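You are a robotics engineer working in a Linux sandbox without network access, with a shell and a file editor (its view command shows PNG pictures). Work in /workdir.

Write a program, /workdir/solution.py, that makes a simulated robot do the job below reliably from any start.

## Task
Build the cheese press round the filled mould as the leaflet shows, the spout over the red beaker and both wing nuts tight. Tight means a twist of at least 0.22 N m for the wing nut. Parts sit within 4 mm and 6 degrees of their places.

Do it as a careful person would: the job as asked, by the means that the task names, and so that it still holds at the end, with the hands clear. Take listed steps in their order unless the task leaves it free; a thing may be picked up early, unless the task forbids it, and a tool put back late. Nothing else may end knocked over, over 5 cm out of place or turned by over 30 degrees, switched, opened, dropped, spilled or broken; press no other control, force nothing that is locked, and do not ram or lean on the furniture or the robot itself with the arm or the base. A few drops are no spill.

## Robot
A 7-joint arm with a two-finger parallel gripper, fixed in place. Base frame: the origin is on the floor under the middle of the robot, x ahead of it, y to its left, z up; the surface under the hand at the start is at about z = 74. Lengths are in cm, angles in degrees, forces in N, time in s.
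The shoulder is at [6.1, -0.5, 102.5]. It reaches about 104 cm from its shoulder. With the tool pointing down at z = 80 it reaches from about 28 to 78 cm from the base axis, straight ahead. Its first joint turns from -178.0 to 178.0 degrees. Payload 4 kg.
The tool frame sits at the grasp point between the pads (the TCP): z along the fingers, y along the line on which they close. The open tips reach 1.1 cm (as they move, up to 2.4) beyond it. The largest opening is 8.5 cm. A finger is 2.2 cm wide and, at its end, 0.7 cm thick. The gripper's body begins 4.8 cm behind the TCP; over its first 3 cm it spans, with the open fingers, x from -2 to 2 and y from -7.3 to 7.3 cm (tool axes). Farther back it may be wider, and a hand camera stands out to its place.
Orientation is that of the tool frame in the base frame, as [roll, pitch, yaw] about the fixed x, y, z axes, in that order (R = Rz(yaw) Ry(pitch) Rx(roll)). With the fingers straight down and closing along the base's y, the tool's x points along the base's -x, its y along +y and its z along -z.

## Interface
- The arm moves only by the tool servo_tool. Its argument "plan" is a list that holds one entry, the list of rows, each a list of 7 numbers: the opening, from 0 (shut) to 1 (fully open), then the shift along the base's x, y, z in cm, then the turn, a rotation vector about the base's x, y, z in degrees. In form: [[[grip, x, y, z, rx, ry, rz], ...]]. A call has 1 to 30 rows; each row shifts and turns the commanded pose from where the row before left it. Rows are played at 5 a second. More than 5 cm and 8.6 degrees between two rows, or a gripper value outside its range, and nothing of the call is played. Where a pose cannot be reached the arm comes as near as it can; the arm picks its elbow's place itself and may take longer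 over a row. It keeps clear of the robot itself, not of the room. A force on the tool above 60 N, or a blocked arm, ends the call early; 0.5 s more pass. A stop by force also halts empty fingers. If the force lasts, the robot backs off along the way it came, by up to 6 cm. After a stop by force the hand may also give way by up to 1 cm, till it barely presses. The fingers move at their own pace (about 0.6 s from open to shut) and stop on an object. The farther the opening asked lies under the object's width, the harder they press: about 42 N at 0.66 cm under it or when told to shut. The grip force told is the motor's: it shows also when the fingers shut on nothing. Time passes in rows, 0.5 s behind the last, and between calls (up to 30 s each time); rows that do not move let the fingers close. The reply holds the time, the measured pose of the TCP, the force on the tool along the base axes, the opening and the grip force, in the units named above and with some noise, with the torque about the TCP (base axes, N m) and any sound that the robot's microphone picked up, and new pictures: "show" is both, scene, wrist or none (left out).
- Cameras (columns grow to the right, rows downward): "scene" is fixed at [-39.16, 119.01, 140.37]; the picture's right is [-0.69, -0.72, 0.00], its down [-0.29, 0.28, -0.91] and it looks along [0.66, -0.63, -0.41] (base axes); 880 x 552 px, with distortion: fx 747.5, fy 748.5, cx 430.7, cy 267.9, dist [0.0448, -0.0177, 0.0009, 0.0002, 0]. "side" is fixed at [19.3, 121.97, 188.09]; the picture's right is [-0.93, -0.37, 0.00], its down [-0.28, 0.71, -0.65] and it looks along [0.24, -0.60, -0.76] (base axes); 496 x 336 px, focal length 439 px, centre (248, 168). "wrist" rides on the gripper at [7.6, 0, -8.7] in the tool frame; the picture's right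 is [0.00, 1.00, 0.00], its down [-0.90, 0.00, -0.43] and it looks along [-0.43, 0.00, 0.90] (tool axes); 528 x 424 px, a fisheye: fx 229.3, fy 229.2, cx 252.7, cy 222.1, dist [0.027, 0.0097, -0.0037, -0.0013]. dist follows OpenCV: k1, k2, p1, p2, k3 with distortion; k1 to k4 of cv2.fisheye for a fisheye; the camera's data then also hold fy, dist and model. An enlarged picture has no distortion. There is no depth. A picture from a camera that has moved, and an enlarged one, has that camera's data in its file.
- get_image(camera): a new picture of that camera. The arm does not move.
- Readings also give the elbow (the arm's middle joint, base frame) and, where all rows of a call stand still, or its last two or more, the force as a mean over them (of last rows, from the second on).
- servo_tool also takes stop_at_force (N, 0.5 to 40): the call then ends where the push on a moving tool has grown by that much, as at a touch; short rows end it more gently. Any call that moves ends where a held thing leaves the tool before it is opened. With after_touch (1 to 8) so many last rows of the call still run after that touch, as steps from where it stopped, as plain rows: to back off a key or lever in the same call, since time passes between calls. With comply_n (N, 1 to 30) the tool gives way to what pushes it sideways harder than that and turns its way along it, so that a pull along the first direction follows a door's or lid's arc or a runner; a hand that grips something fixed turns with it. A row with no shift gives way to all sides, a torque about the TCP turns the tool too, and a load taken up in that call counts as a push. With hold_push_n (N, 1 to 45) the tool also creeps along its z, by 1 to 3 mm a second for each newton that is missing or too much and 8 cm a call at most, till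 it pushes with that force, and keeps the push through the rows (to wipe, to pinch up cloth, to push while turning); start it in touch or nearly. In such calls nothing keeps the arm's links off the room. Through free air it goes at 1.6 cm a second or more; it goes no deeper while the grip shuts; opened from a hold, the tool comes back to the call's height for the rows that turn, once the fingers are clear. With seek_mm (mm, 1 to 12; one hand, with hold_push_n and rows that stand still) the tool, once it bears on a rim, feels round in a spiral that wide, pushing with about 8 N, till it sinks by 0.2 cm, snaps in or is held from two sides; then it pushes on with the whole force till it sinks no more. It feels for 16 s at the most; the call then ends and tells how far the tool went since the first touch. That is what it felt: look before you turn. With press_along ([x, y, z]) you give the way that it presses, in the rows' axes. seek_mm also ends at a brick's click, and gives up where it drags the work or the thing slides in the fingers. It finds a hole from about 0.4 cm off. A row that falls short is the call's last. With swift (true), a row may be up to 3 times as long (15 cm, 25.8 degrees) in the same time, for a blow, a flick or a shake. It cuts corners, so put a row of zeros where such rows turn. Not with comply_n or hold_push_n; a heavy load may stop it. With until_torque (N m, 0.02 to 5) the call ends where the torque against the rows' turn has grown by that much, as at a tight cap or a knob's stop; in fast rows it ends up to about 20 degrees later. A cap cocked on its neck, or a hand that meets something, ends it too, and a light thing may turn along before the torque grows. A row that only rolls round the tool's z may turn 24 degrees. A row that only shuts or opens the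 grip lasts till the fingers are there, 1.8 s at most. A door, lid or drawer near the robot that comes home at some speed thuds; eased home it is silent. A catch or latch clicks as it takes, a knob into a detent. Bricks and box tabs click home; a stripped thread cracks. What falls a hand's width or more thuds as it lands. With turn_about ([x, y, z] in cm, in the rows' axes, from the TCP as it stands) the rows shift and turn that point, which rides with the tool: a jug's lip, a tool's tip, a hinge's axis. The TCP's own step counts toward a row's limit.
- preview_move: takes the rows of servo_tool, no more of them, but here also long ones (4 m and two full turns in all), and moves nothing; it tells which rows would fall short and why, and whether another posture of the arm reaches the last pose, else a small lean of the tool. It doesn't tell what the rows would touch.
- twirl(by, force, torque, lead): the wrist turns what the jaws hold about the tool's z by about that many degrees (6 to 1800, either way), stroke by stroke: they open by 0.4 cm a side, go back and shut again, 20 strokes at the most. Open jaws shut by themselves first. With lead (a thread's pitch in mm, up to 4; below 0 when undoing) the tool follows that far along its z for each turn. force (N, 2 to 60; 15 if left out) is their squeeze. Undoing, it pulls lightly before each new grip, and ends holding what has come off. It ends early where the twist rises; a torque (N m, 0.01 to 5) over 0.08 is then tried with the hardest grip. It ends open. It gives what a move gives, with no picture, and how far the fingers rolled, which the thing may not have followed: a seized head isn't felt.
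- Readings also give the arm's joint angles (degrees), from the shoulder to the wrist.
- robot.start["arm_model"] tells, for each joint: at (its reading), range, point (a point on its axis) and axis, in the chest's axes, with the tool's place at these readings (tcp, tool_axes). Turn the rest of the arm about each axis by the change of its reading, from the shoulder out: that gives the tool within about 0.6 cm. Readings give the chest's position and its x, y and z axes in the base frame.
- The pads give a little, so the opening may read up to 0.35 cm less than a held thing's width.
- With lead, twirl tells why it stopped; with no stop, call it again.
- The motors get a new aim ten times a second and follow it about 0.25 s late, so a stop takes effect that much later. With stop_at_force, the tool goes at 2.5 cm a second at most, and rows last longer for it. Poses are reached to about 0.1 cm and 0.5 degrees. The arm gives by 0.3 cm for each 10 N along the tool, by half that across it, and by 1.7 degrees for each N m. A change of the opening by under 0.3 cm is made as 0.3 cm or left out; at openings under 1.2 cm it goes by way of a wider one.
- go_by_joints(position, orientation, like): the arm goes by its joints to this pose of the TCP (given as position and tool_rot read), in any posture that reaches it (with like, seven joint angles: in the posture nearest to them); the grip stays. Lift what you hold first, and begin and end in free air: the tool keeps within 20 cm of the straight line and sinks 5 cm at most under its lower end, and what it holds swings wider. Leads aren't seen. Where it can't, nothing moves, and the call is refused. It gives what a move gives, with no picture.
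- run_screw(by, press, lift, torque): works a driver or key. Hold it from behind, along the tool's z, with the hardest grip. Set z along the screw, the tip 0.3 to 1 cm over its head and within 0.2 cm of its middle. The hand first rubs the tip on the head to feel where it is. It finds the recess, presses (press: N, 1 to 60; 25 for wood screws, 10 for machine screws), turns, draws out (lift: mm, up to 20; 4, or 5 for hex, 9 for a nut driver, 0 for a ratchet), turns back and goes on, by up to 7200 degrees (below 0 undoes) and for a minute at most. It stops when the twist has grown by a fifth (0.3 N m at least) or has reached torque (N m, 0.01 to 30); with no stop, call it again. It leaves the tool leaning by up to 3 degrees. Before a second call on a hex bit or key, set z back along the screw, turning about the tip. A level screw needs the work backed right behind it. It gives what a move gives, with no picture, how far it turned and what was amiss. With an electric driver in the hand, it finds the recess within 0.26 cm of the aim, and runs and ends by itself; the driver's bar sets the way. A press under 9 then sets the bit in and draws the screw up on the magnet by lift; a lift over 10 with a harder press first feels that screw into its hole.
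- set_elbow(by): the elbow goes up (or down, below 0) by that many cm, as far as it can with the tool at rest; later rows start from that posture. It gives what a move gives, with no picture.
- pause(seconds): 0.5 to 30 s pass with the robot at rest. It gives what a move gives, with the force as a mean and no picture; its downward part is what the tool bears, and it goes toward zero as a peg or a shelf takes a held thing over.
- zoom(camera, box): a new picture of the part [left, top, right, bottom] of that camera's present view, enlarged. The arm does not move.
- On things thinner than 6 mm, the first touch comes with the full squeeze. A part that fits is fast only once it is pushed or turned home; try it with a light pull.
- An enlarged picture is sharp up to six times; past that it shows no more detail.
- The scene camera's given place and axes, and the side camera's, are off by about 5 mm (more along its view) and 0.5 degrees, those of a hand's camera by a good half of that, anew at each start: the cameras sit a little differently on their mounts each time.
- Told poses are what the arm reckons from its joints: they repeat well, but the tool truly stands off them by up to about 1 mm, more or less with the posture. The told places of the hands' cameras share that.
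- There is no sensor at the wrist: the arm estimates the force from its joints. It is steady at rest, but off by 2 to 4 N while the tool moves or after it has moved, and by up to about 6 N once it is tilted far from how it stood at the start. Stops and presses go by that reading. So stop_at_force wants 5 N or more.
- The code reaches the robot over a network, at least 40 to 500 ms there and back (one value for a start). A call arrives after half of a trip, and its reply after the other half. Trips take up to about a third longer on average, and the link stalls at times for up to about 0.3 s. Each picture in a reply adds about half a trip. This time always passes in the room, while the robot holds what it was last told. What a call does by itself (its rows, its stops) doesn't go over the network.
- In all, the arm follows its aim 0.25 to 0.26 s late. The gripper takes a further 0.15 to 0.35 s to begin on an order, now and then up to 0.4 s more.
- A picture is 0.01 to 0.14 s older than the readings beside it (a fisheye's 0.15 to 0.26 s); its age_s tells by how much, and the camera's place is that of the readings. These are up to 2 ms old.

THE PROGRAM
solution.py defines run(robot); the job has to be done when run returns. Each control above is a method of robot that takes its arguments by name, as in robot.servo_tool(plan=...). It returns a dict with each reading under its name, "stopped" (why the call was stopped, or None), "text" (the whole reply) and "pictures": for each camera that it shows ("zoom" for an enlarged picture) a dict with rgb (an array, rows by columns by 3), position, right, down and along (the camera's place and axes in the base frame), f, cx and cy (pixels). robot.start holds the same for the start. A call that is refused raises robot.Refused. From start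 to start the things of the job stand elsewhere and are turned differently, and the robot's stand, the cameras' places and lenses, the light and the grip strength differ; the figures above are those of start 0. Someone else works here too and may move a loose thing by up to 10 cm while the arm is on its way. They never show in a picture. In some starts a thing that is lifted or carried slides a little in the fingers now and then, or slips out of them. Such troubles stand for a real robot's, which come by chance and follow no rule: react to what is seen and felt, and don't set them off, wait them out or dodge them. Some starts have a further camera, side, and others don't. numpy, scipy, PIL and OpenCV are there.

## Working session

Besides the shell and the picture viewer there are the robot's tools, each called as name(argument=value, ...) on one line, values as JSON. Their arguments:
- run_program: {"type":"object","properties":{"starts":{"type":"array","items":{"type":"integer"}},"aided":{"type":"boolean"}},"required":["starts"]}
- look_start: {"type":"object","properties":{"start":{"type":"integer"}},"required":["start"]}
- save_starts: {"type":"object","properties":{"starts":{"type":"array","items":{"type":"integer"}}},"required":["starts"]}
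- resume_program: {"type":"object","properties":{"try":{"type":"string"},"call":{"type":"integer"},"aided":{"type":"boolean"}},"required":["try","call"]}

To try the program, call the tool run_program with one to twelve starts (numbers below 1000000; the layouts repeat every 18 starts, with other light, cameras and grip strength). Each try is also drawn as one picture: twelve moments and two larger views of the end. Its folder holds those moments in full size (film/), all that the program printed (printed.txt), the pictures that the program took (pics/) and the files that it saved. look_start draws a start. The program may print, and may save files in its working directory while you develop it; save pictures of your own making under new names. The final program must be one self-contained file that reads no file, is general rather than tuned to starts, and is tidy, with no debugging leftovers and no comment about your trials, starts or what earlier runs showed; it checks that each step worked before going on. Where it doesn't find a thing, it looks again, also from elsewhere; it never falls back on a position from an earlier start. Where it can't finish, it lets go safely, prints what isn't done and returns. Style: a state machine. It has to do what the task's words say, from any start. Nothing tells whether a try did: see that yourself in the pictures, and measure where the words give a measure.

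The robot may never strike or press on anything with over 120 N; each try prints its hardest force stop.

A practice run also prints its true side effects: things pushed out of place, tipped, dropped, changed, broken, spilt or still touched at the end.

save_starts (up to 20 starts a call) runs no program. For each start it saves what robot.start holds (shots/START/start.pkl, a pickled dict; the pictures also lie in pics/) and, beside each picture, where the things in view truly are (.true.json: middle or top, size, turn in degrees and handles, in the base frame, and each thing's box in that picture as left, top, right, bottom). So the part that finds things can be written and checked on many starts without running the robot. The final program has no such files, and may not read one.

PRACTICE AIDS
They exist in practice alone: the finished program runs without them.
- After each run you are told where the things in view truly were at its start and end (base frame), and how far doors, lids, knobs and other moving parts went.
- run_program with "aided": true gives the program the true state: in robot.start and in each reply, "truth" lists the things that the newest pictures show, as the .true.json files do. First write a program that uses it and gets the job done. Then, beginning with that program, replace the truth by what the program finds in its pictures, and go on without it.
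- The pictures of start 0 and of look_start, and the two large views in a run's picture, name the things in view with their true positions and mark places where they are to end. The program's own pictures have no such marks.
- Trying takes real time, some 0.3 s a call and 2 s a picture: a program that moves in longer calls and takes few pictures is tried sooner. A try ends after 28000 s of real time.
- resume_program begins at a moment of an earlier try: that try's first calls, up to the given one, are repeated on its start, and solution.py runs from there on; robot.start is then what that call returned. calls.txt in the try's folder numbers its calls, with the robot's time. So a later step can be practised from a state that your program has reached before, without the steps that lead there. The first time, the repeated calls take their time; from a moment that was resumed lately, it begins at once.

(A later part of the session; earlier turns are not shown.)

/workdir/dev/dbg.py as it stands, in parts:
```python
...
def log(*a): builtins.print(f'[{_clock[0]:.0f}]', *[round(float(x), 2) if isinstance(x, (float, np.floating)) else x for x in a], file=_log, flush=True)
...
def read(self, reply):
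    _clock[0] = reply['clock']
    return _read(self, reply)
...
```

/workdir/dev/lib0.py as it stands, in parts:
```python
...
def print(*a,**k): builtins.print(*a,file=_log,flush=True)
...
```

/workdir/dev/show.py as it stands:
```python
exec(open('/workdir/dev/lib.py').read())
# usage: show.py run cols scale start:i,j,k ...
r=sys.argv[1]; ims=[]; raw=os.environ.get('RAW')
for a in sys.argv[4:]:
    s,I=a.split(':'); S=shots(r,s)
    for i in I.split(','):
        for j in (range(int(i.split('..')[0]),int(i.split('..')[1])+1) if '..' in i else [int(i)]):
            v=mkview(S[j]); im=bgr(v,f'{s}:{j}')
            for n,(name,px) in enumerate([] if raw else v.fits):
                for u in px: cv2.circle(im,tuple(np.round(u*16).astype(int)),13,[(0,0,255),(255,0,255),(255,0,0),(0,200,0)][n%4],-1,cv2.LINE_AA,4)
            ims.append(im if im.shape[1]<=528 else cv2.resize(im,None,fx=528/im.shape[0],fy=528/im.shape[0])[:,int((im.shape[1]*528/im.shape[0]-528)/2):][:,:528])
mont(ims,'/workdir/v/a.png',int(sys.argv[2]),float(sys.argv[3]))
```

View /workdir/v/a.png

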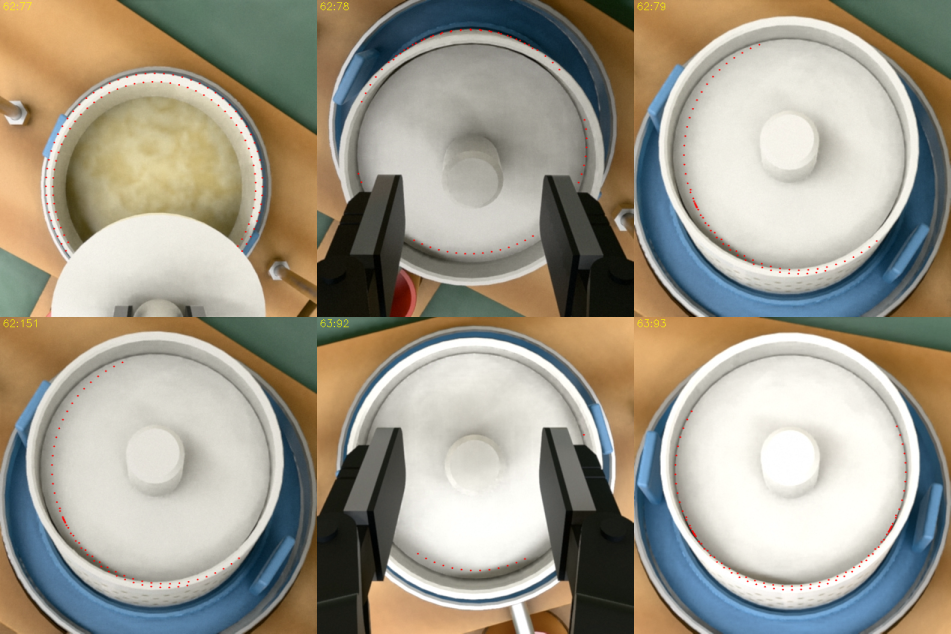

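View /workdir/runs/027_start71/film.png

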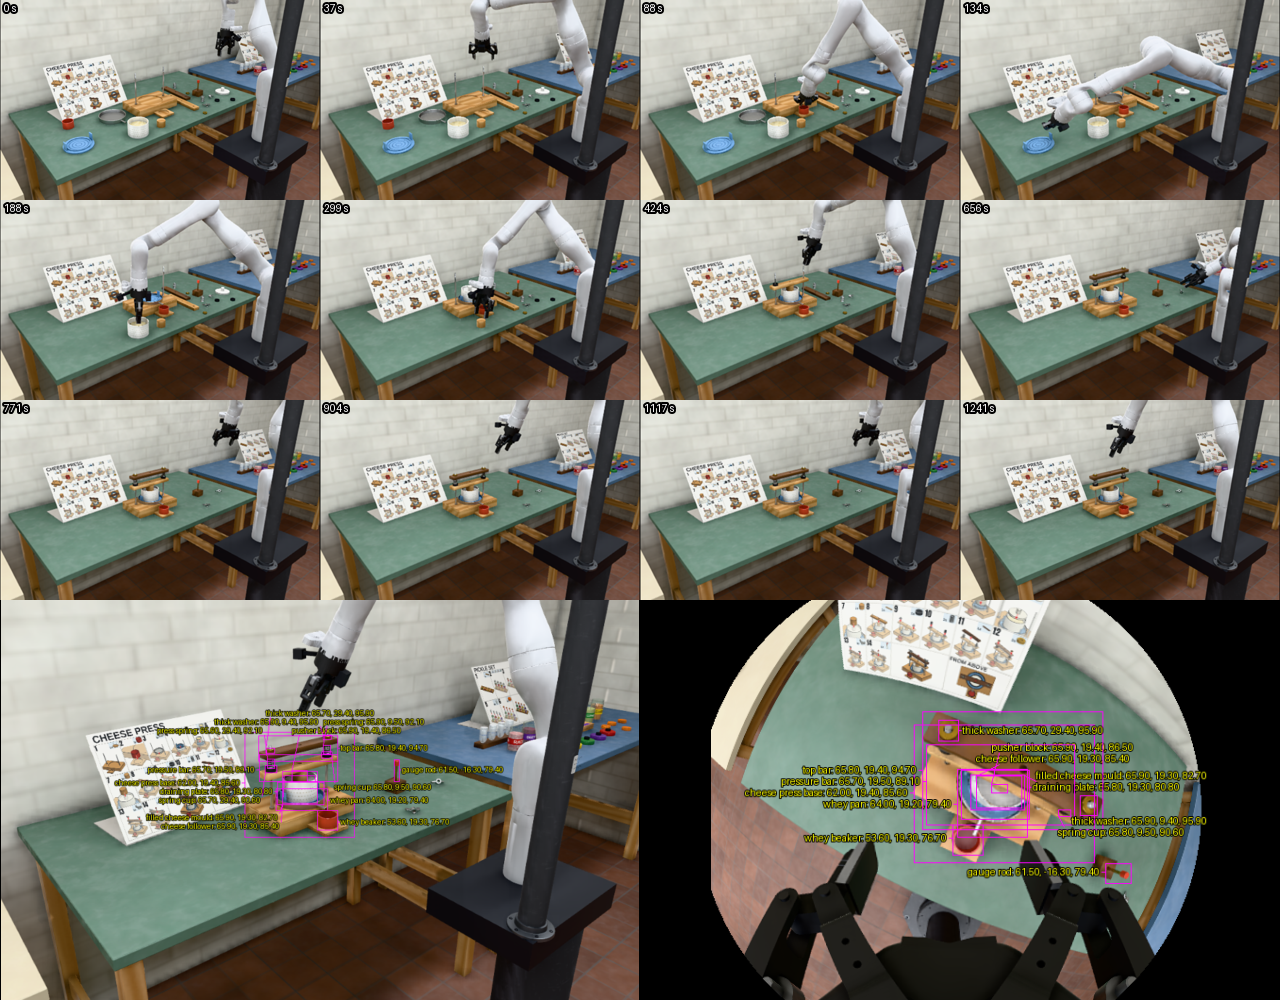

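```bash
cd /workdir; grep -a "found" runs/027_start71/log.txt | grep -a "nut" | cut -c1-100 | head; python3 dev/show.py 027 5 0.48 71:161..170 63:121,122,125,126,127 66:97,98,100,101,102
```

```text
[11]   found wing nut [ 54.54 -19.42  74.88] yaw -68 lean 90 #8
[23]   found wing nut [45.23 -6.69 74.86] yaw 56 lean 90 #23
[238]   found wing nut [ 54.62 -19.49  74.8 ] yaw -68 lean 90 #69
[250]   found wing nut [45.27 -6.74 74.8 ] yaw 56 lean 90 #87
[702]   found wing nut [45.27 -6.75 74.8 ] yaw 56 lean 90 #178
[771]   found wing nut [45.27 -6.75 74.8 ] yaw 57 lean 90 #249
[839]   found wing nut [45.26 -6.76 74.8 ] yaw 56 lean 90 #318
[908]   found wing nut [45.27 -6.75 74.8 ] yaw 57 lean 90 #386
[979]   found wing nut [45.27 -6.76 74.8 ] yaw 56 lean 90 #455
[1048]   found wing nut [45.26 -6.75 74.8 ] yaw 57 lean 90 #523
```

View /workdir/v/a.png

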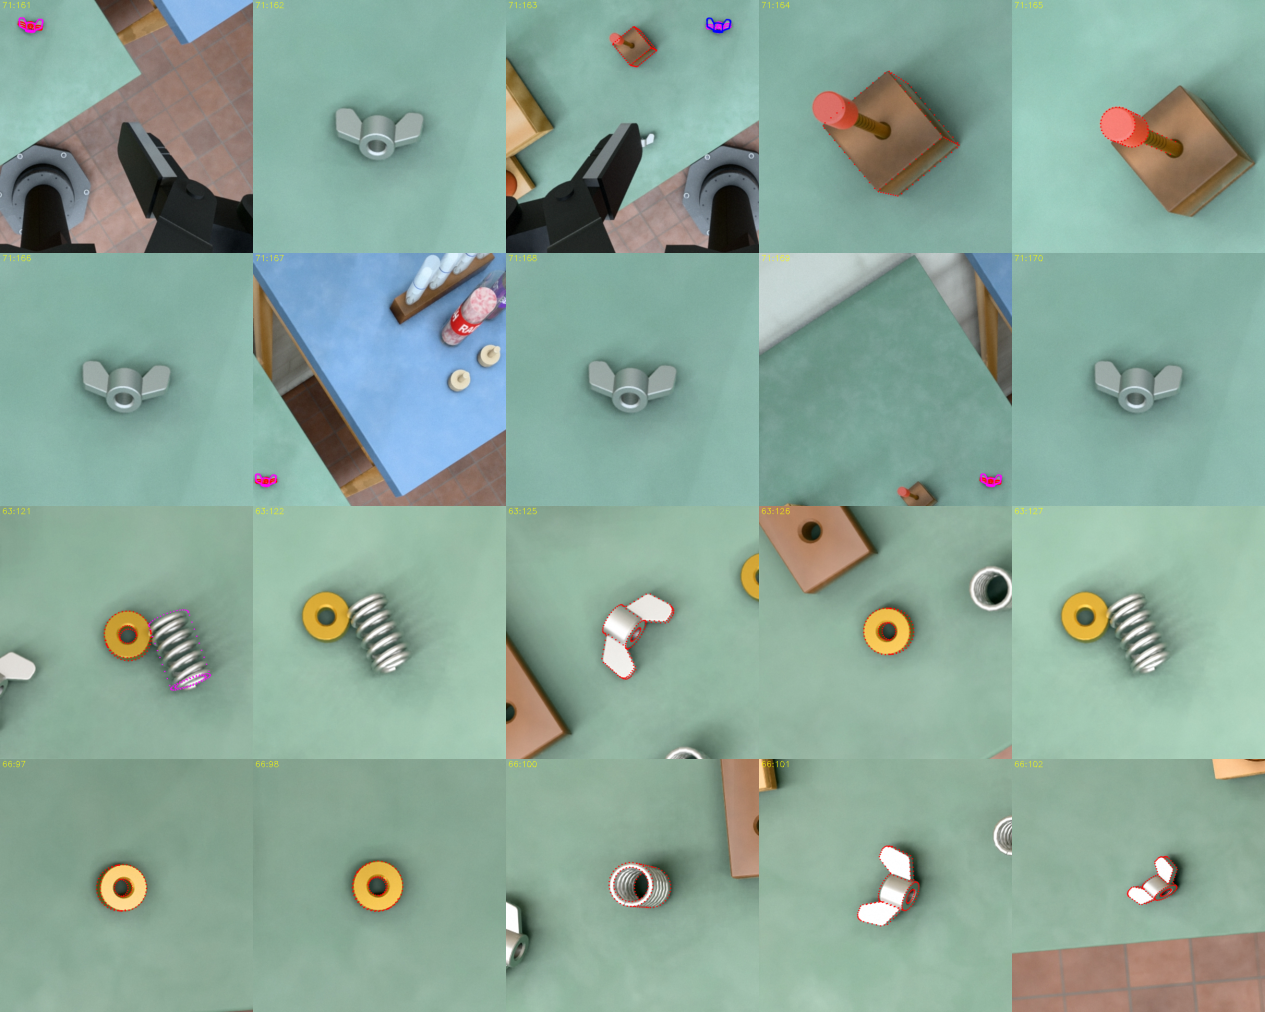

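```bash
cd /workdir; python3 - <<'EOF'
import re,glob
for d in sorted(glob.glob('runs/02[257]_start*')):
    L=open(d+'/log.txt',errors='ignore').read().split('\n'); cur=None
    for i,l in enumerate(L):
        m=re.search(r'== (.*?) cost \S+ tilt (\S+)',l)
        if m: cur=m[1]; tl=m[2]; src=None
        if '== nut' in l: cur=None
        m=re.search(r'fit approach .*?\[(.*?)\] yaw \S+ lean (\S+)',l)
        if m: src=[round(float(x)) for x in m[1].split()[:2]],m[2]
        if 'STOP' in l and 'left the tool' in l and cur:
            row=re.search(r'row (\d+)',l)[1]; f=[]
            for k in L[i:]:
                if '==' in k or 'SEARCH' in k: break
                m=re.search(rf'found {cur} \[(.*?)\] yaw \S+ lean (\S+)',k)
                if m: f.append(([round(float(x)) for x in m[1].split()[:2]],m[2]))
            print(d[5:],l.split()[0],cur,'t'+tl,'row',row,'from',src,'->',f)
EOF
grep -a "== wing\|approach wing\|missed\|grip 3.5\|found wing" runs/027_start55/log.txt | sed -n 3,62p | cut -c1-100 | awk '!/approach/ || (++n%3==1)' | head -44
```

```text
022_start18 [623] washer t26 row 6 from ([42, 16], '0.0') -> [([42, 16], '0')]
022_start18 [769] wing nut t2 row 6 from ([43, 25], '90.0') -> [([42, 25], '0')]
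022_start23 [430] spring t18 row 4 from ([41, -40], '0.0') -> [([43, -38], '0')]
022_start24 [752] wing nut t16 row 6 from ([48, -17], '0.0') -> [([46, -2], '90'), ([49, -18], '90')]
022_start25 [1324] gauge rod t18 row 5 from ([59, -16], '0.0') -> []
025_start37 [712] wing nut t-30 row 18 from ([51, 23], '90.0') -> [([61, -18], '0')]
025_start37 [752] wing nut t0 row 5 from ([61, -18], '0.0') -> [([64, -16], '90')]
025_start47 [72] beaker t60 row 6 from ([80, 66], '0.0') -> [([80, 66], '0')]
025_start47 [802] wing nut t28 row 18 from ([60, -25], '0.0') -> [([48, 20], '90'), ([71, 3], '90')]
025_start47 [1510] wing nut t50 row 16 from ([68, -4], '90.0') -> []
027_start54 [178] mould t2 row 6 from ([47, 50], '0.0') -> [([46, 50], '0')]
027_start55 [585] wing nut t-30 row 15 from ([42, 16], '90.0') -> [([51, 23], '90'), ([59, -14], '90')]
027_start56 [120] pan t26 row 6 from ([74, 51], '0.0') -> [([74, 51], '0')]
027_start56 [683] washer t18 row 9 from ([50, -21], '0.0') -> [([51, -3], '0')]
027_start63 [210] follower t34 row 5 from ([92, -22], '0.0') -> [([92, -22], '0')]
027_start63 [437] spring t26 row 6 from ([51, -28], '0.0') -> [([49, -18], '0')]
027_start66 [431] spring t26 row 12 from ([47, -3], '0.0') -> [([42, 10], '0')]
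027_start66 [698] wing nut t-30 row 6 from ([36, 38], '90.0') -> []
027_start66 [755] wing nut t50 row 6 from ([36, 53], '90.0') -> [([37, 53], '90'), ([39, 17], '90')]
027_start68 [333] pressure bar t2 row 5 from ([57, 6], '0.0') -> [([56, 6], '0')]
027_start68 [721] washer t26 row 3 from ([46, -9], '0.0') -> [([46, -9], '0')]
027_start71 [680] wing nut t8 row 7 from ([54, -31], '0.0') -> [([45, -7], '90')]
[566] == wing nut cost 37.4 tilt -30 az 36->90 [0.   1.53 2.46]
[572]   fit approach wing nut #123 sup 0.67 [41.71 16.55 74.88] yaw 125.85 lean 90.0
[579]   grip 3.5 4.48 30.5
[596]   found wing nut [50.65 23.37 74.81] yaw -99 lean 90 #132
[602]   found wing nut [ 58.71 -13.99  74.81] yaw 62 lean 90 #136
[602] == wing nut cost 38.3 tilt -30 az -28->90 [0.   1.53 2.46]
[610]   fit approach wing nut #140 sup 0.35 [ 58.85 -13.88  74.81] yaw 56.43 lean 90.0
[617] SETBACK the fingers missed the wing nut
[617] RECOVER the fingers missed the wing nut
[630]   found wing nut [50.79 23.37 74.81] yaw -99 lean 90 #147
[669]   found wing nut [ 58.74 -13.92  74.81] yaw 67 lean 90 #188
[669] == wing nut cost 38.5 tilt -30 az -23->90 [0.   1.53 2.46]
[676]   fit approach wing nut #192 sup 0.31 [ 58.76 -13.93  74.81] yaw 67.83 lean 90.0
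[683] SETBACK the fingers missed the wing nut
[683] RECOVER the fingers missed the wing nut
[696]   found wing nut [50.76 23.39 74.81] yaw -99 lean 90 #199
[735]   found wing nut [ 58.64 -14.07  74.81] yaw 68 lean 90 #240
[735] == wing nut cost 41.2 tilt 50 az -9->-30 [-0.    1.34  2.65]
[748]   fit approach wing nut #244 sup 0.74 [50.64 23.36 74.81] yaw -99.08 lean 90.0
[753]   grip 3.5 4.48 29.4
[770] == wing nut cost 3.9 tilt 22 az -30->64 [-0.   -0.43  2.95]
[802]   fit approach wing nut #247 sup 0.70 [50.14  2.9  73.93] yaw -119.76 lean 0.0
[807]   grip 3.5 4.48 31.2
[831] == wing nut cost 41.5 tilt -30 az -22->90 [0.   1.53 2.46]
[839]   fit approach wing nut #253 sup 0.51 [ 59.29 -14.37  74.81] yaw 67.65 lean 90.0
[848] SETBACK the fingers missed the wing nut
[848] RECOVER the fingers missed the wing nut
[874]   found wing nut [ 58.75 -14.01  74.81] yaw 62 lean 90 #272
[874] == wing nut cost 41.4 tilt -30 az -28->90 [0.   1.53 2.46]
[881]   fit approach wing nut #275 sup 0.44 [ 59.26 -14.35  74.81] yaw 65.80 lean 90.0
[888] SETBACK the fingers missed the wing nut
[888] RECOVER the fingers missed the wing nut
[911]   found wing nut [ 58.72 -14.03  74.81] yaw 62 lean 90 #294
[911] == wing nut cost 41.4 tilt -30 az -28->90 [0.   1.53 2.46]
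[918]   fit approach wing nut #297 sup 0.32 [ 59.22 -14.29  74.81] yaw 65.76 lean 90.0
[925] SETBACK the fingers missed the wing nut
[925] RECOVER the fingers missed the wing nut
[948]   found wing nut [ 58.78 -13.81  74.81] yaw 60 lean 90 #316
[948] == wing nut cost 44.3 tilt -30 az -30->90 [0.   1.53 2.46]
[955]   fit approach wing nut #319 sup 0.46 [ 59.35 -14.18  74.81] yaw 63.97 lean 90.0
[962] SETBACK the fingers missed the wing nut
[962] RECOVER the fingers missed the wing nut
```

```bash
cd /workdir; grep -a "approach wing\|found wing" runs/027_start66/log.txt | cut -c1-100 | awk '!/approach/ || (++n%3==1)' | tail -18; RAW=1 python3 dev/show.py 027 4 0.6 55:136,140,192,253,275,188,297,319
```

```text
[810]   found wing nut [37.08 53.42 74.9 ] yaw 68 lean 90 #232
[816]   found wing nut [39.44 16.63 74.9 ] yaw 154 lean 90 #241
[830]   fit approach wing nut #244 sup 0.40 [37.09 53.3  74.9 ] yaw 65.29 lean 90.0
[852]   found wing nut [37.11 54.14 74.9 ] yaw 69 lean 90 #247
[857]   found wing nut [39.43 16.69 74.9 ] yaw 154 lean 90 #256
[871]   fit approach wing nut #259 sup 0.43 [37.71 53.68 74.9 ] yaw 73.09 lean 90.0
[893]   found wing nut [36.94 54.56 74.9 ] yaw 69 lean 90 #262
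[899]   found wing nut [39.42 16.67 74.9 ] yaw 154 lean 90 #271
[912]   fit approach wing nut #274 sup 0.38 [37.67 54.15 74.9 ] yaw 70.43 lean 90.0
[934]   found wing nut [36.89 54.9  74.9 ] yaw 70 lean 90 #277
[940]   found wing nut [39.45 16.67 74.9 ] yaw 154 lean 90 #286
[954]   fit approach wing nut #289 sup 0.46 [37.49 54.56 74.9 ] yaw 74.18 lean 90.0
[976]   found wing nut [36.92 54.95 74.9 ] yaw 70 lean 90 #292
[982]   found wing nut [39.44 16.65 74.9 ] yaw 154 lean 90 #301
[996]   fit approach wing nut #304 sup 0.44 [37.47 54.65 74.9 ] yaw 70.73 lean 90.0
[1018]   found wing nut [36.8  55.13 74.9 ] yaw 69 lean 90 #307
[1024]   found wing nut [39.45 16.67 74.9 ] yaw 154 lean 90 #316
[1039]   fit approach wing nut #319 sup 0.49 [37.42 54.74 74.9 ] yaw 74.21 lean 90.0
```

View /workdir/v/a.png

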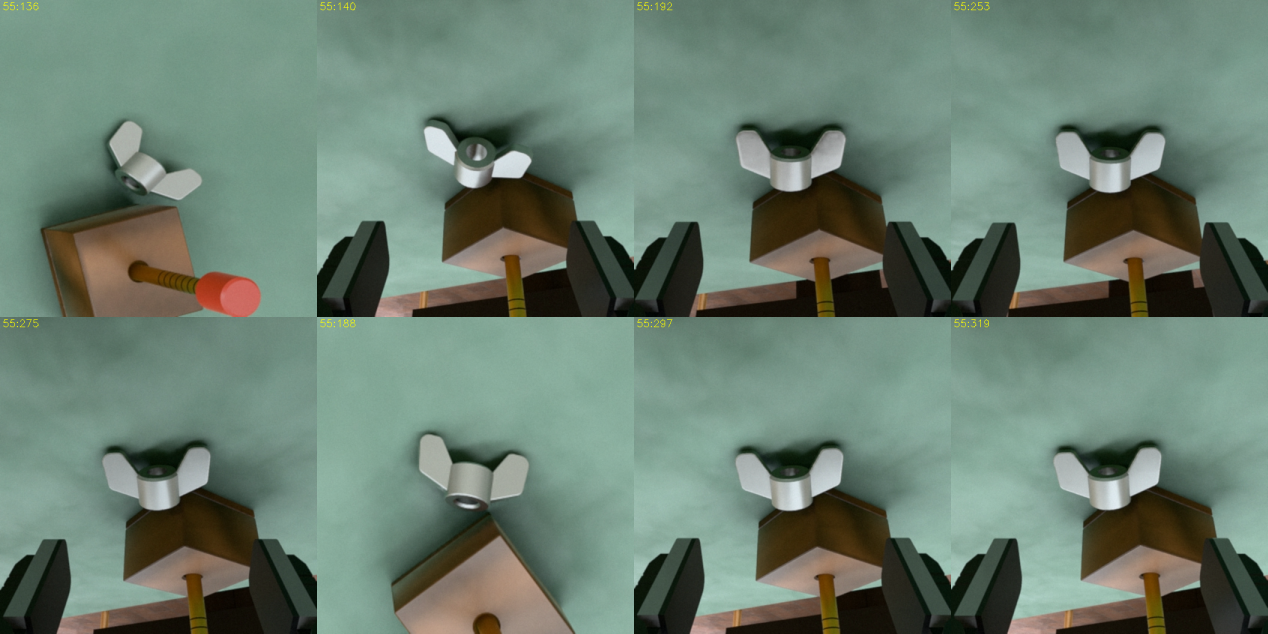

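```bash
cd /workdir; ls; wc -l src/*.py
```

```text
__pycache__
build.sh
dev
pics
runs
shots
solution.py
src
src_022
src_025
src_027
src_v1
start0
v
  234 src/a_geom.py
  208 src/b_view.py
   67 src/c_hand.py
  277 src/d_arm.py
  187 src/e_parts.py
   61 src/f_sight.py
  179 src/g_plan.py
  266 src/h_bench.py
  426 src/j_job.py
 1905 total
```

```bash
cd /workdir; cat src/a_geom.py src/b_view.py
```

```text
from contextlib import suppress
from functools import cached_property, lru_cache

import cv2
import numpy as np
from scipy.sparse.csgraph import dijkstra
from scipy.spatial.transform import Rotation

UP = np.array([0.0, 0.0, 1.0])


# ---------------------------------------------------------------- geometry

def vec(*values):
    return np.array(values, float)


def norm(v):
    return float(np.linalg.norm(v))


def unit(v):
    return v / np.maximum(np.linalg.norm(v, axis=-1, keepdims=True), 1e-9)


def wrap(angle, period=360.0):
    return (angle + period / 2) % period - period / 2


def heading(v):
    return float(np.degrees(np.arctan2(v[1], v[0])))


def toward(azimuth):
    return vec(np.cos(np.radians(azimuth)), np.sin(np.radians(azimuth)), 0)


def turn(*rotvec):
    return Rotation.from_rotvec(rotvec, degrees=True).as_matrix()


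def rotvec_of(R):
    return Rotation.from_matrix(R).as_rotvec(degrees=True)


class Pose:
    """A rigid frame: origin p, axes R."""

    def __init__(self, p, R=None):
        self.p = np.array(p, float)
        self.R = np.eye(3) if R is None else R

    def __matmul__(self, other):
        if isinstance(other, Pose):
            return Pose(self.R @ other.p + self.p, self.R @ other.R)
        return np.asarray(other, float) @ self.R.T + self.p

    def inv(self):
        return Pose(-self.R.T @ self.p, self.R.T)

    def moved(self, shift):
        return Pose(self.p + shift, self.R)

    @property
    def yaw(self):
        return heading(self.R[:, 0])

    @property
    def lean(self):
        return float(np.degrees(np.arccos(np.clip(self.R[2, 2], -1, 1))))


def upright(p, yaw=0.0):
    return Pose(p, turn(0, 0, yaw))


# Edges are arrays of rows [point, tangent].

def segment(a, b, count=None):
    a, b = np.array(a, float), np.array(b, float)
    count = count or int(np.ceil(4.5 * np.sqrt(norm(b - a))))
    points = a + np.outer((np.arange(count) + 0.5) / count, b - a)
    return np.hstack([points, np.tile(unit(b - a), (count, 1))])


def circle(radius, z, centre=(0, 0)):
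    count = int(36 * np.sqrt(radius))
    a = np.linspace(0, 2 * np.pi, count, endpoint=False)
    return np.c_[centre[0] + radius * np.cos(a), centre[1] + radius * np.sin(a), np.full(count, z),
                 -np.sin(a), np.cos(a), np.zeros(count)]


def placed(pose, edges):
    return np.hstack([pose @ edges[:, :3], edges[:, 3:] @ pose.R.T])


# ---------------------------------------------------------------- solids

SKIN = 0.04


class Solid:
    """A plane shape drawn out from z0 to z1 in a frame of its own."""

    def __init__(self, z0, z1, frame):
        self.z0, self.z1 = z0, z1
        self.frame = frame or Pose((0, 0, 0))
        self.into = self.frame.inv()

    def distance(self, points):
        local = self.into @ points
        side = self.side_distance(local[..., :2])
        level = np.maximum(self.z0 - local[..., 2], local[..., 2] - self.z1)
        return np.hypot(np.maximum(side, 0), np.maximum(level, 0)) + np.minimum(np.maximum(side, level), 0)

    def hides(self, eye, points):
        """Which sight lines from the eye to the points pass through the solid."""
        eye = self.into @ eye
        sight = self.into @ points - eye
        rise = np.where(abs(sight[:, 2]) < 1e-9, 1e-9, sight[:, 2])
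        a, b = (self.z0 + SKIN - eye[2]) / rise, (self.z1 - SKIN - eye[2]) / rise
        enter, leave = np.maximum(np.minimum(a, b), 0), np.minimum(np.maximum(a, b), 1)
        return (enter < leave) & self.crossed(eye[:2], sight[:, :2], enter, leave)

    def edges(self, eye):
        return placed(self.frame, np.vstack(self.lines(self.into @ eye)))

    @cached_property
    def points(self):
        return self.edges(vec(40, 30, 50))[:, :3]


class Tube(Solid):
    def __init__(self, outer, z0, z1, inner=0.0, frame=None):
        super().__init__(z0, z1, frame)
        self.outer, self.inner = outer, inner

    def side_distance(self, flat):
        radius = np.hypot(flat[..., 0], flat[..., 1])
        return np.maximum(radius - self.outer, self.inner - radius if self.inner else -np.inf)

    def crossed(self, eye, sight, enter, leave):
        nearest = np.clip(-(sight @ eye) / np.maximum((sight ** 2).sum(1), 1e-9), enter, leave)
        near, first, last = (np.hypot(*(eye + t[:, None] * sight).T) for t in (nearest, enter, leave))
        return (near < self.outer - SKIN) & (np.maximum(first, last) > (self.inner and self.inner + SKIN))

    def lines(self, eye):
        lines = [circle(radius, z) for radius in (self.outer, self.inner) if radius for z in (self.z0, self.z1)]
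        if norm(eye[:2]) > 1.1 * self.outer:
            half = np.degrees(np.arccos(self.outer / norm(eye[:2])))
            for side in (-1, 1):
                foot = self.outer * toward(heading(eye) + side * half)
                lines.append(segment(foot + self.z0 * UP, foot + self.z1 * UP))
        return lines


class Prism(Solid):
    """A convex polygon, its corners given anticlockwise."""

    def __init__(self, corners, z0, z1, frame=None):
        super().__init__(z0, z1, frame)
        self.corners = np.array(corners, float)
        self.normals = unit(np.roll(self.corners, -1, 0) - self.corners)[:, ::-1] * [1, -1]
        self.offsets = (self.normals * self.corners).sum(1)

    def side_distance(self, flat):
        return (flat @ self.normals.T - self.offsets).max(-1)

    def crossed(self, eye, sight, enter, leave):
        outward = sight @ self.normals.T
        t = (self.offsets - SKIN - self.normals @ eye) / np.where(abs(outward) < 1e-9, 1e-9, outward)
        inward = outward <= -1e-9
        return np.maximum(enter, np.where(inward, t, 0).max(1)) < np.minimum(leave, np.where(inward, 1, t).min(1))

    def lines(self, eye):
        lines = []
        for a, b in zip(self.corners, np.roll(self.corners, -1, 0)):
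            lines += [segment((*a, z), (*b, z)) for z in (self.z0, self.z1)]
            if len(self.corners) == 4:
                lines.append(segment((*a, self.z0), (*a, self.z1)))
        return lines


def box(x0, x1, y0, y1, z0, z1):
    return Prism([(x0, y0), (x1, y0), (x1, y1), (x0, y1)], z0, z1)


class Shape:
    """Solids that move together. Marks are further edges on them; faint solids show no clear edges."""

    def __init__(self, solids, marks=(), faint=()):
        self.solids, self.marks, self.clear = solids + list(faint), list(marks), solids

    @cached_property
    def points(self):
        return np.vstack([solid.points for solid in self.solids])

    @cached_property
    def bounds(self):
        return self.points.min(0), self.points.max(0)

    def distance(self, points):
        return np.min([solid.distance(points) for solid in self.solids], axis=0)

    def hides(self, eye, points):
        return np.any([np.zeros(len(points), bool)] + [solid.hides(eye, points) for solid in self.solids], axis=0)

    def edges(self, eye):
        """The edges that the eye sees."""
        edges = np.vstack([solid.edges(eye) for solid in self.clear] + self.marks)
        return edges[~self.hides(eye, edges[:, :3])]


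class Thing:
    """A shape at a pose. It can stand in a larger shape like a solid."""

    def __init__(self, kind, pose):
        self.kind, self.pose = kind, pose

    @property
    def points(self):
        return self.pose @ self.kind.points

    def distance(self, points):
        return self.kind.distance(self.pose.inv() @ points)

    def hides(self, eye, points):
        into = self.pose.inv()
        return self.kind.hides(into @ eye, into @ points)

    def edges(self, eye):
        return placed(self.pose, self.kind.edges(self.pose.inv() @ eye))


# ---------------------------------------------------------------- pictures

MODEL_ERROR = 0.012
FINE = (0.25, 0.15, 0.08, 0.06)


class View:
    """An undistorted picture with the true place of its camera."""

    def __init__(self, picture, camera, hand):
        self.rgb = picture["rgb"]
        self.f, self.centre = picture["f"], vec(picture["cx"], picture["cy"]) - 0.5
        self.camera, self.hand = camera, hand
        self.image = cv2.GaussianBlur(np.sqrt(self.rgb.astype(np.float32) * 255), (0, 0), 0.7)
        self.blurred = {}
        self.size = vec(self.rgb.shape[1], self.rgb.shape[0])

    def project(self, points):
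        local = (points - self.camera.p) @ self.camera.R
        return self.f * local[..., :2] / np.maximum(local[..., 2:], 0.1) + self.centre

    def rays(self, pixels):
        flat = (pixels - self.centre) / self.f
        return unit(np.concatenate([flat, np.ones(flat.shape[:-1] + (1,))], -1) @ self.camera.R.T)

    def on_level(self, pixels, z):
        rays = self.rays(np.asarray(pixels, float))
        return self.camera.p + rays * ((z - self.camera.p[2]) / rays[..., 2:])

    def pixels_per_cm(self, point):
        return self.f / max(0.1, (point - self.camera.p) @ self.camera.R[:, 2])

    def shows(self, points, obstacles=()):
        """Which points are in the picture, hidden neither by the hand nor by the obstacles."""
        pixels = self.project(points)
        seen = np.all((pixels > 3) & (pixels < self.size - 4), 1)
        seen &= (points - self.camera.p) @ self.camera.R[:, 2] > 1
        for thing in self.hand + list(obstacles):
            seen[seen] = ~thing.hides(self.camera.p, points[seen])
        return seen

    @cached_property
    def colours(self):
        """Masks of the colour classes, judged against the table's green in the same picture."""
        logs = np.log(cv2.GaussianBlur(self.rgb, (0, 0), 0.7).astype(np.float32) + 8)
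        tints = np.dstack([logs[..., 0] - logs[..., 1], logs[..., 2] - logs[..., 1], logs[..., 1]])
        green = (tints[..., 0] < -0.08) & (tints[..., 1] < -0.02) & (tints[..., 2] > 3.8)
        tints -= np.median(tints[green], 0) if green.mean() > 0.01 else vec(-0.23, -0.12, 5.1)
        red, blue, light = tints.transpose(2, 0, 1)
        table = (red < 0.08) & (abs(blue + 0.02) < 0.08)
        wood = (red > 0.21) & (red < 0.78) & (red - blue > 0.29) & (blue < 0.04)
        return {"table": table, "any": ~table,
                "red": red > 0.66,
                "blue": (blue > 0.2) & (red < 0.08),
                "light wood": wood & (light - blue > 0.12),
                "dark wood": wood & (light - blue < 0.2),
                "brass": (red > 0.15) & (red < 0.55) & (blue < -0.04) & (light > -0.6),
                "pale": (red > 0.09) & (red < 0.34) & (blue > -0.2) & (light > -0.55),
                "black": (light < -0.35) & (blue > 0.05) & (red < 0.25)}

    def covered(self, things):
        """A mask of the pixels that these things cover."""
        mask = np.zeros(self.rgb.shape[:2], np.uint8)
        for thing in things:
            for solid in thing.kind.solids:
                points = thing.pose @ solid.points
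                points = points[(points - self.camera.p) @ self.camera.R[:, 2] > 1]
                if len(points):
                    cv2.fillConvexPoly(mask, cv2.convexHull(np.round(self.project(points)).astype(np.int32)), 1)
        return cv2.dilate(mask, np.ones((3, 3))) > 0

    def normals(self, edges):
        along = unit(self.project(edges[:, :3] + 0.01 * edges[:, 3:]) - self.project(edges[:, :3]))
        return along[:, ::-1] * [-1, 1]

    def edge_offsets(self, edges, radius):
        """For each edge point the nearby image edge across it: its pixel, normal and strength."""
        pixels, normals = self.project(edges[:, :3]), self.normals(edges)
        steps = np.arange(-radius - 1, radius + 1.01, 0.5)
        line = pixels[:, None] + steps[:, None] * normals[:, None]
        along = (normals[:, ::-1] * [1, -1])[:, None]
        profile = sum(sample(self.image, line + k * along) for k in (-1.5, 0, 1.5)) / 3
        strength = np.linalg.norm(profile[:, 2:] - profile[:, :-2], axis=2)
        steps, middle = steps[2:-2], strength[:, 1:-1]
        peak = (middle >= strength[:, :-2]) & (middle > strength[:, 2:])
        merit = peak * np.sqrt(middle) * np.exp(-(steps / radius) ** 2)
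        rows, best = np.arange(len(edges)), merit.argmax(1)
        left, top, right = (strength[rows, best + k] for k in range(3))
        offset = steps[best] + 0.25 * (left - right) / np.minimum(left - 2 * top + right, -1e-6)
        found = peak[rows, best]
        return pixels + (offset * found)[:, None] * normals, normals, top * found

    def edge_scores(self, edges, shifts, blur):
        """How well the edges lie on image edges at each of the given shifts in space."""
        if blur not in self.blurred:
            self.blurred[blur] = cv2.GaussianBlur(self.image, (0, 0), blur)
        image = self.blurred[blur]
        across, scores = self.normals(edges) * blur, []
        for some in np.array_split(shifts, 1 + len(shifts) // 5000):
            pixels = self.project(edges[None, :, :3] + some[:, None])
            contrast = np.linalg.norm(sample(image, pixels + across) - sample(image, pixels - across), axis=2)
            scores.append((contrast / (contrast + 25)).mean(1))
        return np.concatenate(scores)


def sample(image, pixels):
    """Interpolated image values at an array of pixels of two dimensions."""
    return cv2.remap(image, np.ascontiguousarray(pixels, np.float32), None, cv2.INTER_LINEAR,
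                     borderMode=cv2.BORDER_REPLICATE)


def visible_edges(view, shape, pose, obstacles=()):
    edges = shape.edges(pose.inv() @ view.camera.p)
    return edges[view.shows(pose @ edges[:, :3], obstacles)]


def best_shift(views, shape, pose, shifts, blur, obstacles=()):
    """The pose, moved by that one of the shifts which puts its edges best on those in the views."""
    scores = -1e-3 * np.linalg.norm(shifts, axis=1)
    for view in views:
        edges = placed(pose, visible_edges(view, shape, pose, obstacles))
        if len(edges):
            pixels = max(1.0, blur * view.pixels_per_cm(edges[:, :3].mean(0)))
            scores += view.edge_scores(edges[::1 + len(edges) // 250], shifts, pixels)
    return pose.moved(shifts[scores.argmax()])


def best_turn(view, shape, pose, yaws, obstacles=()):
    """The pose, turned about the vertical by that one of the yaws which suits the view best."""
    def score(trial):
        edges = placed(trial, visible_edges(view, shape, trial, obstacles))
        return view.edge_scores(edges, np.zeros((1, 3)), 1.5)[0] if len(edges) else 0

    return max((Pose(pose.p, turn(0, 0, yaw) @ pose.R) for yaw in yaws), key=score)


def key_turn(view, kind, pose, obstacles):
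    """The pose, turned till the kind's key lies on edges in the view, and whether the view shows that clearly."""
    def evidence(yaw):
        trial = pose @ upright((0, 0, 0), yaw)
        edges = visible_edges(view, kind, trial, obstacles)
        edges = placed(trial, edges[kind.key.distance(edges[:, :3]) < 0.05])
        return len(edges) * (view.edge_scores(edges, np.zeros((1, 3)), 1.5)[0] - 0.3) if len(edges) else 0

    yaw = max(range(0, kind.period, 2), key=lambda yaw: evidence(yaw) + 1.5 * (abs(wrap(yaw, kind.period)) < 3))
    return pose @ upright((0, 0, 0), yaw), evidence(yaw) > 3


def adjust(views, shape, posed, x, spread, obstacles, reaches):
    """Adjusts the numbers x till the shape's edges, at posed(x, view), lie on those in the views.

    spread holds how far each number is expected to be from 0, reaches how far, in cm, edges are
    sought in each round. Gives x and its support: the share of the edge points that found an edge."""
    def misses(y):
        return np.concatenate([((view.project(posed(y, view) @ points) - pixels) * normals).sum(1)
                               for view, points, pixels, normals in matches])

    support = 0.0
    for reach in reaches:
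        matches, rows = [], [np.zeros((0, 3))]
        for view in views:
            edges = visible_edges(view, shape, posed(x, view), obstacles)
            if len(edges):
                seen = placed(posed(x, view), edges)
                scale = view.pixels_per_cm(seen[:, :3].mean(0))
                radius = np.clip(round(reach * scale), 2, 14)
                pixels, normals, strength = view.edge_offsets(seen, radius)
                matches.append((view, edges[:, :3], pixels, normals))
                trust = 20 / len(edges) / (0.1 + (MODEL_ERROR * scale) ** 2)
                rows.append([(found, trust, radius / 4) for found in np.clip((strength - 2) / 6, 0, 1)])
        found, trust, tolerance = np.vstack(rows).T
        if len(found) < 15:
            return x, 0.0
        for _ in range(4):
            miss = misses(x)
            slope = np.transpose([(misses(x + step) - miss) * 1e3 for step in np.diag(spread) * 1e-3])
            weighted = slope.T * (found * trust / (1 + (miss / tolerance) ** 2))
            x = x - spread * np.linalg.solve(weighted @ slope + np.eye(len(x)), weighted @ miss + x / spread)
        support = float(np.mean((abs(misses(x)) < 2.6 * tolerance) & (found > 0.3)))
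    return x, support


def fit_pose(views, shape, pose, spread, obstacles=(), expected=None, basis=None, reaches=FINE):
    """The pose near this one that suits the views best, and its support.

    spread tells how far it may be from the expected pose, along and about the axes of the basis."""
    expected = expected or pose
    basis = basis or Pose(expected.p)
    relative = basis.inv() @ expected
    change = basis.inv() @ pose @ relative.inv()

    def posed(x, _=None):
        return basis @ nudge(x) @ relative

    best, support = adjust(views, shape, posed, np.r_[change.p, rotvec_of(change.R)], spread, obstacles, reaches)
    return posed(best), support


def nudge(x):
    return Pose(x[:3], turn(*x[3:6]))


def lattice(*ranges, step):
    """The points of a grid that spans plus and minus the ranges."""
    axes = [np.arange(-(size // step), size // step + 1) * step for size in ranges]
    return np.stack(np.meshgrid(*axes), -1).reshape(-1, len(ranges))
```

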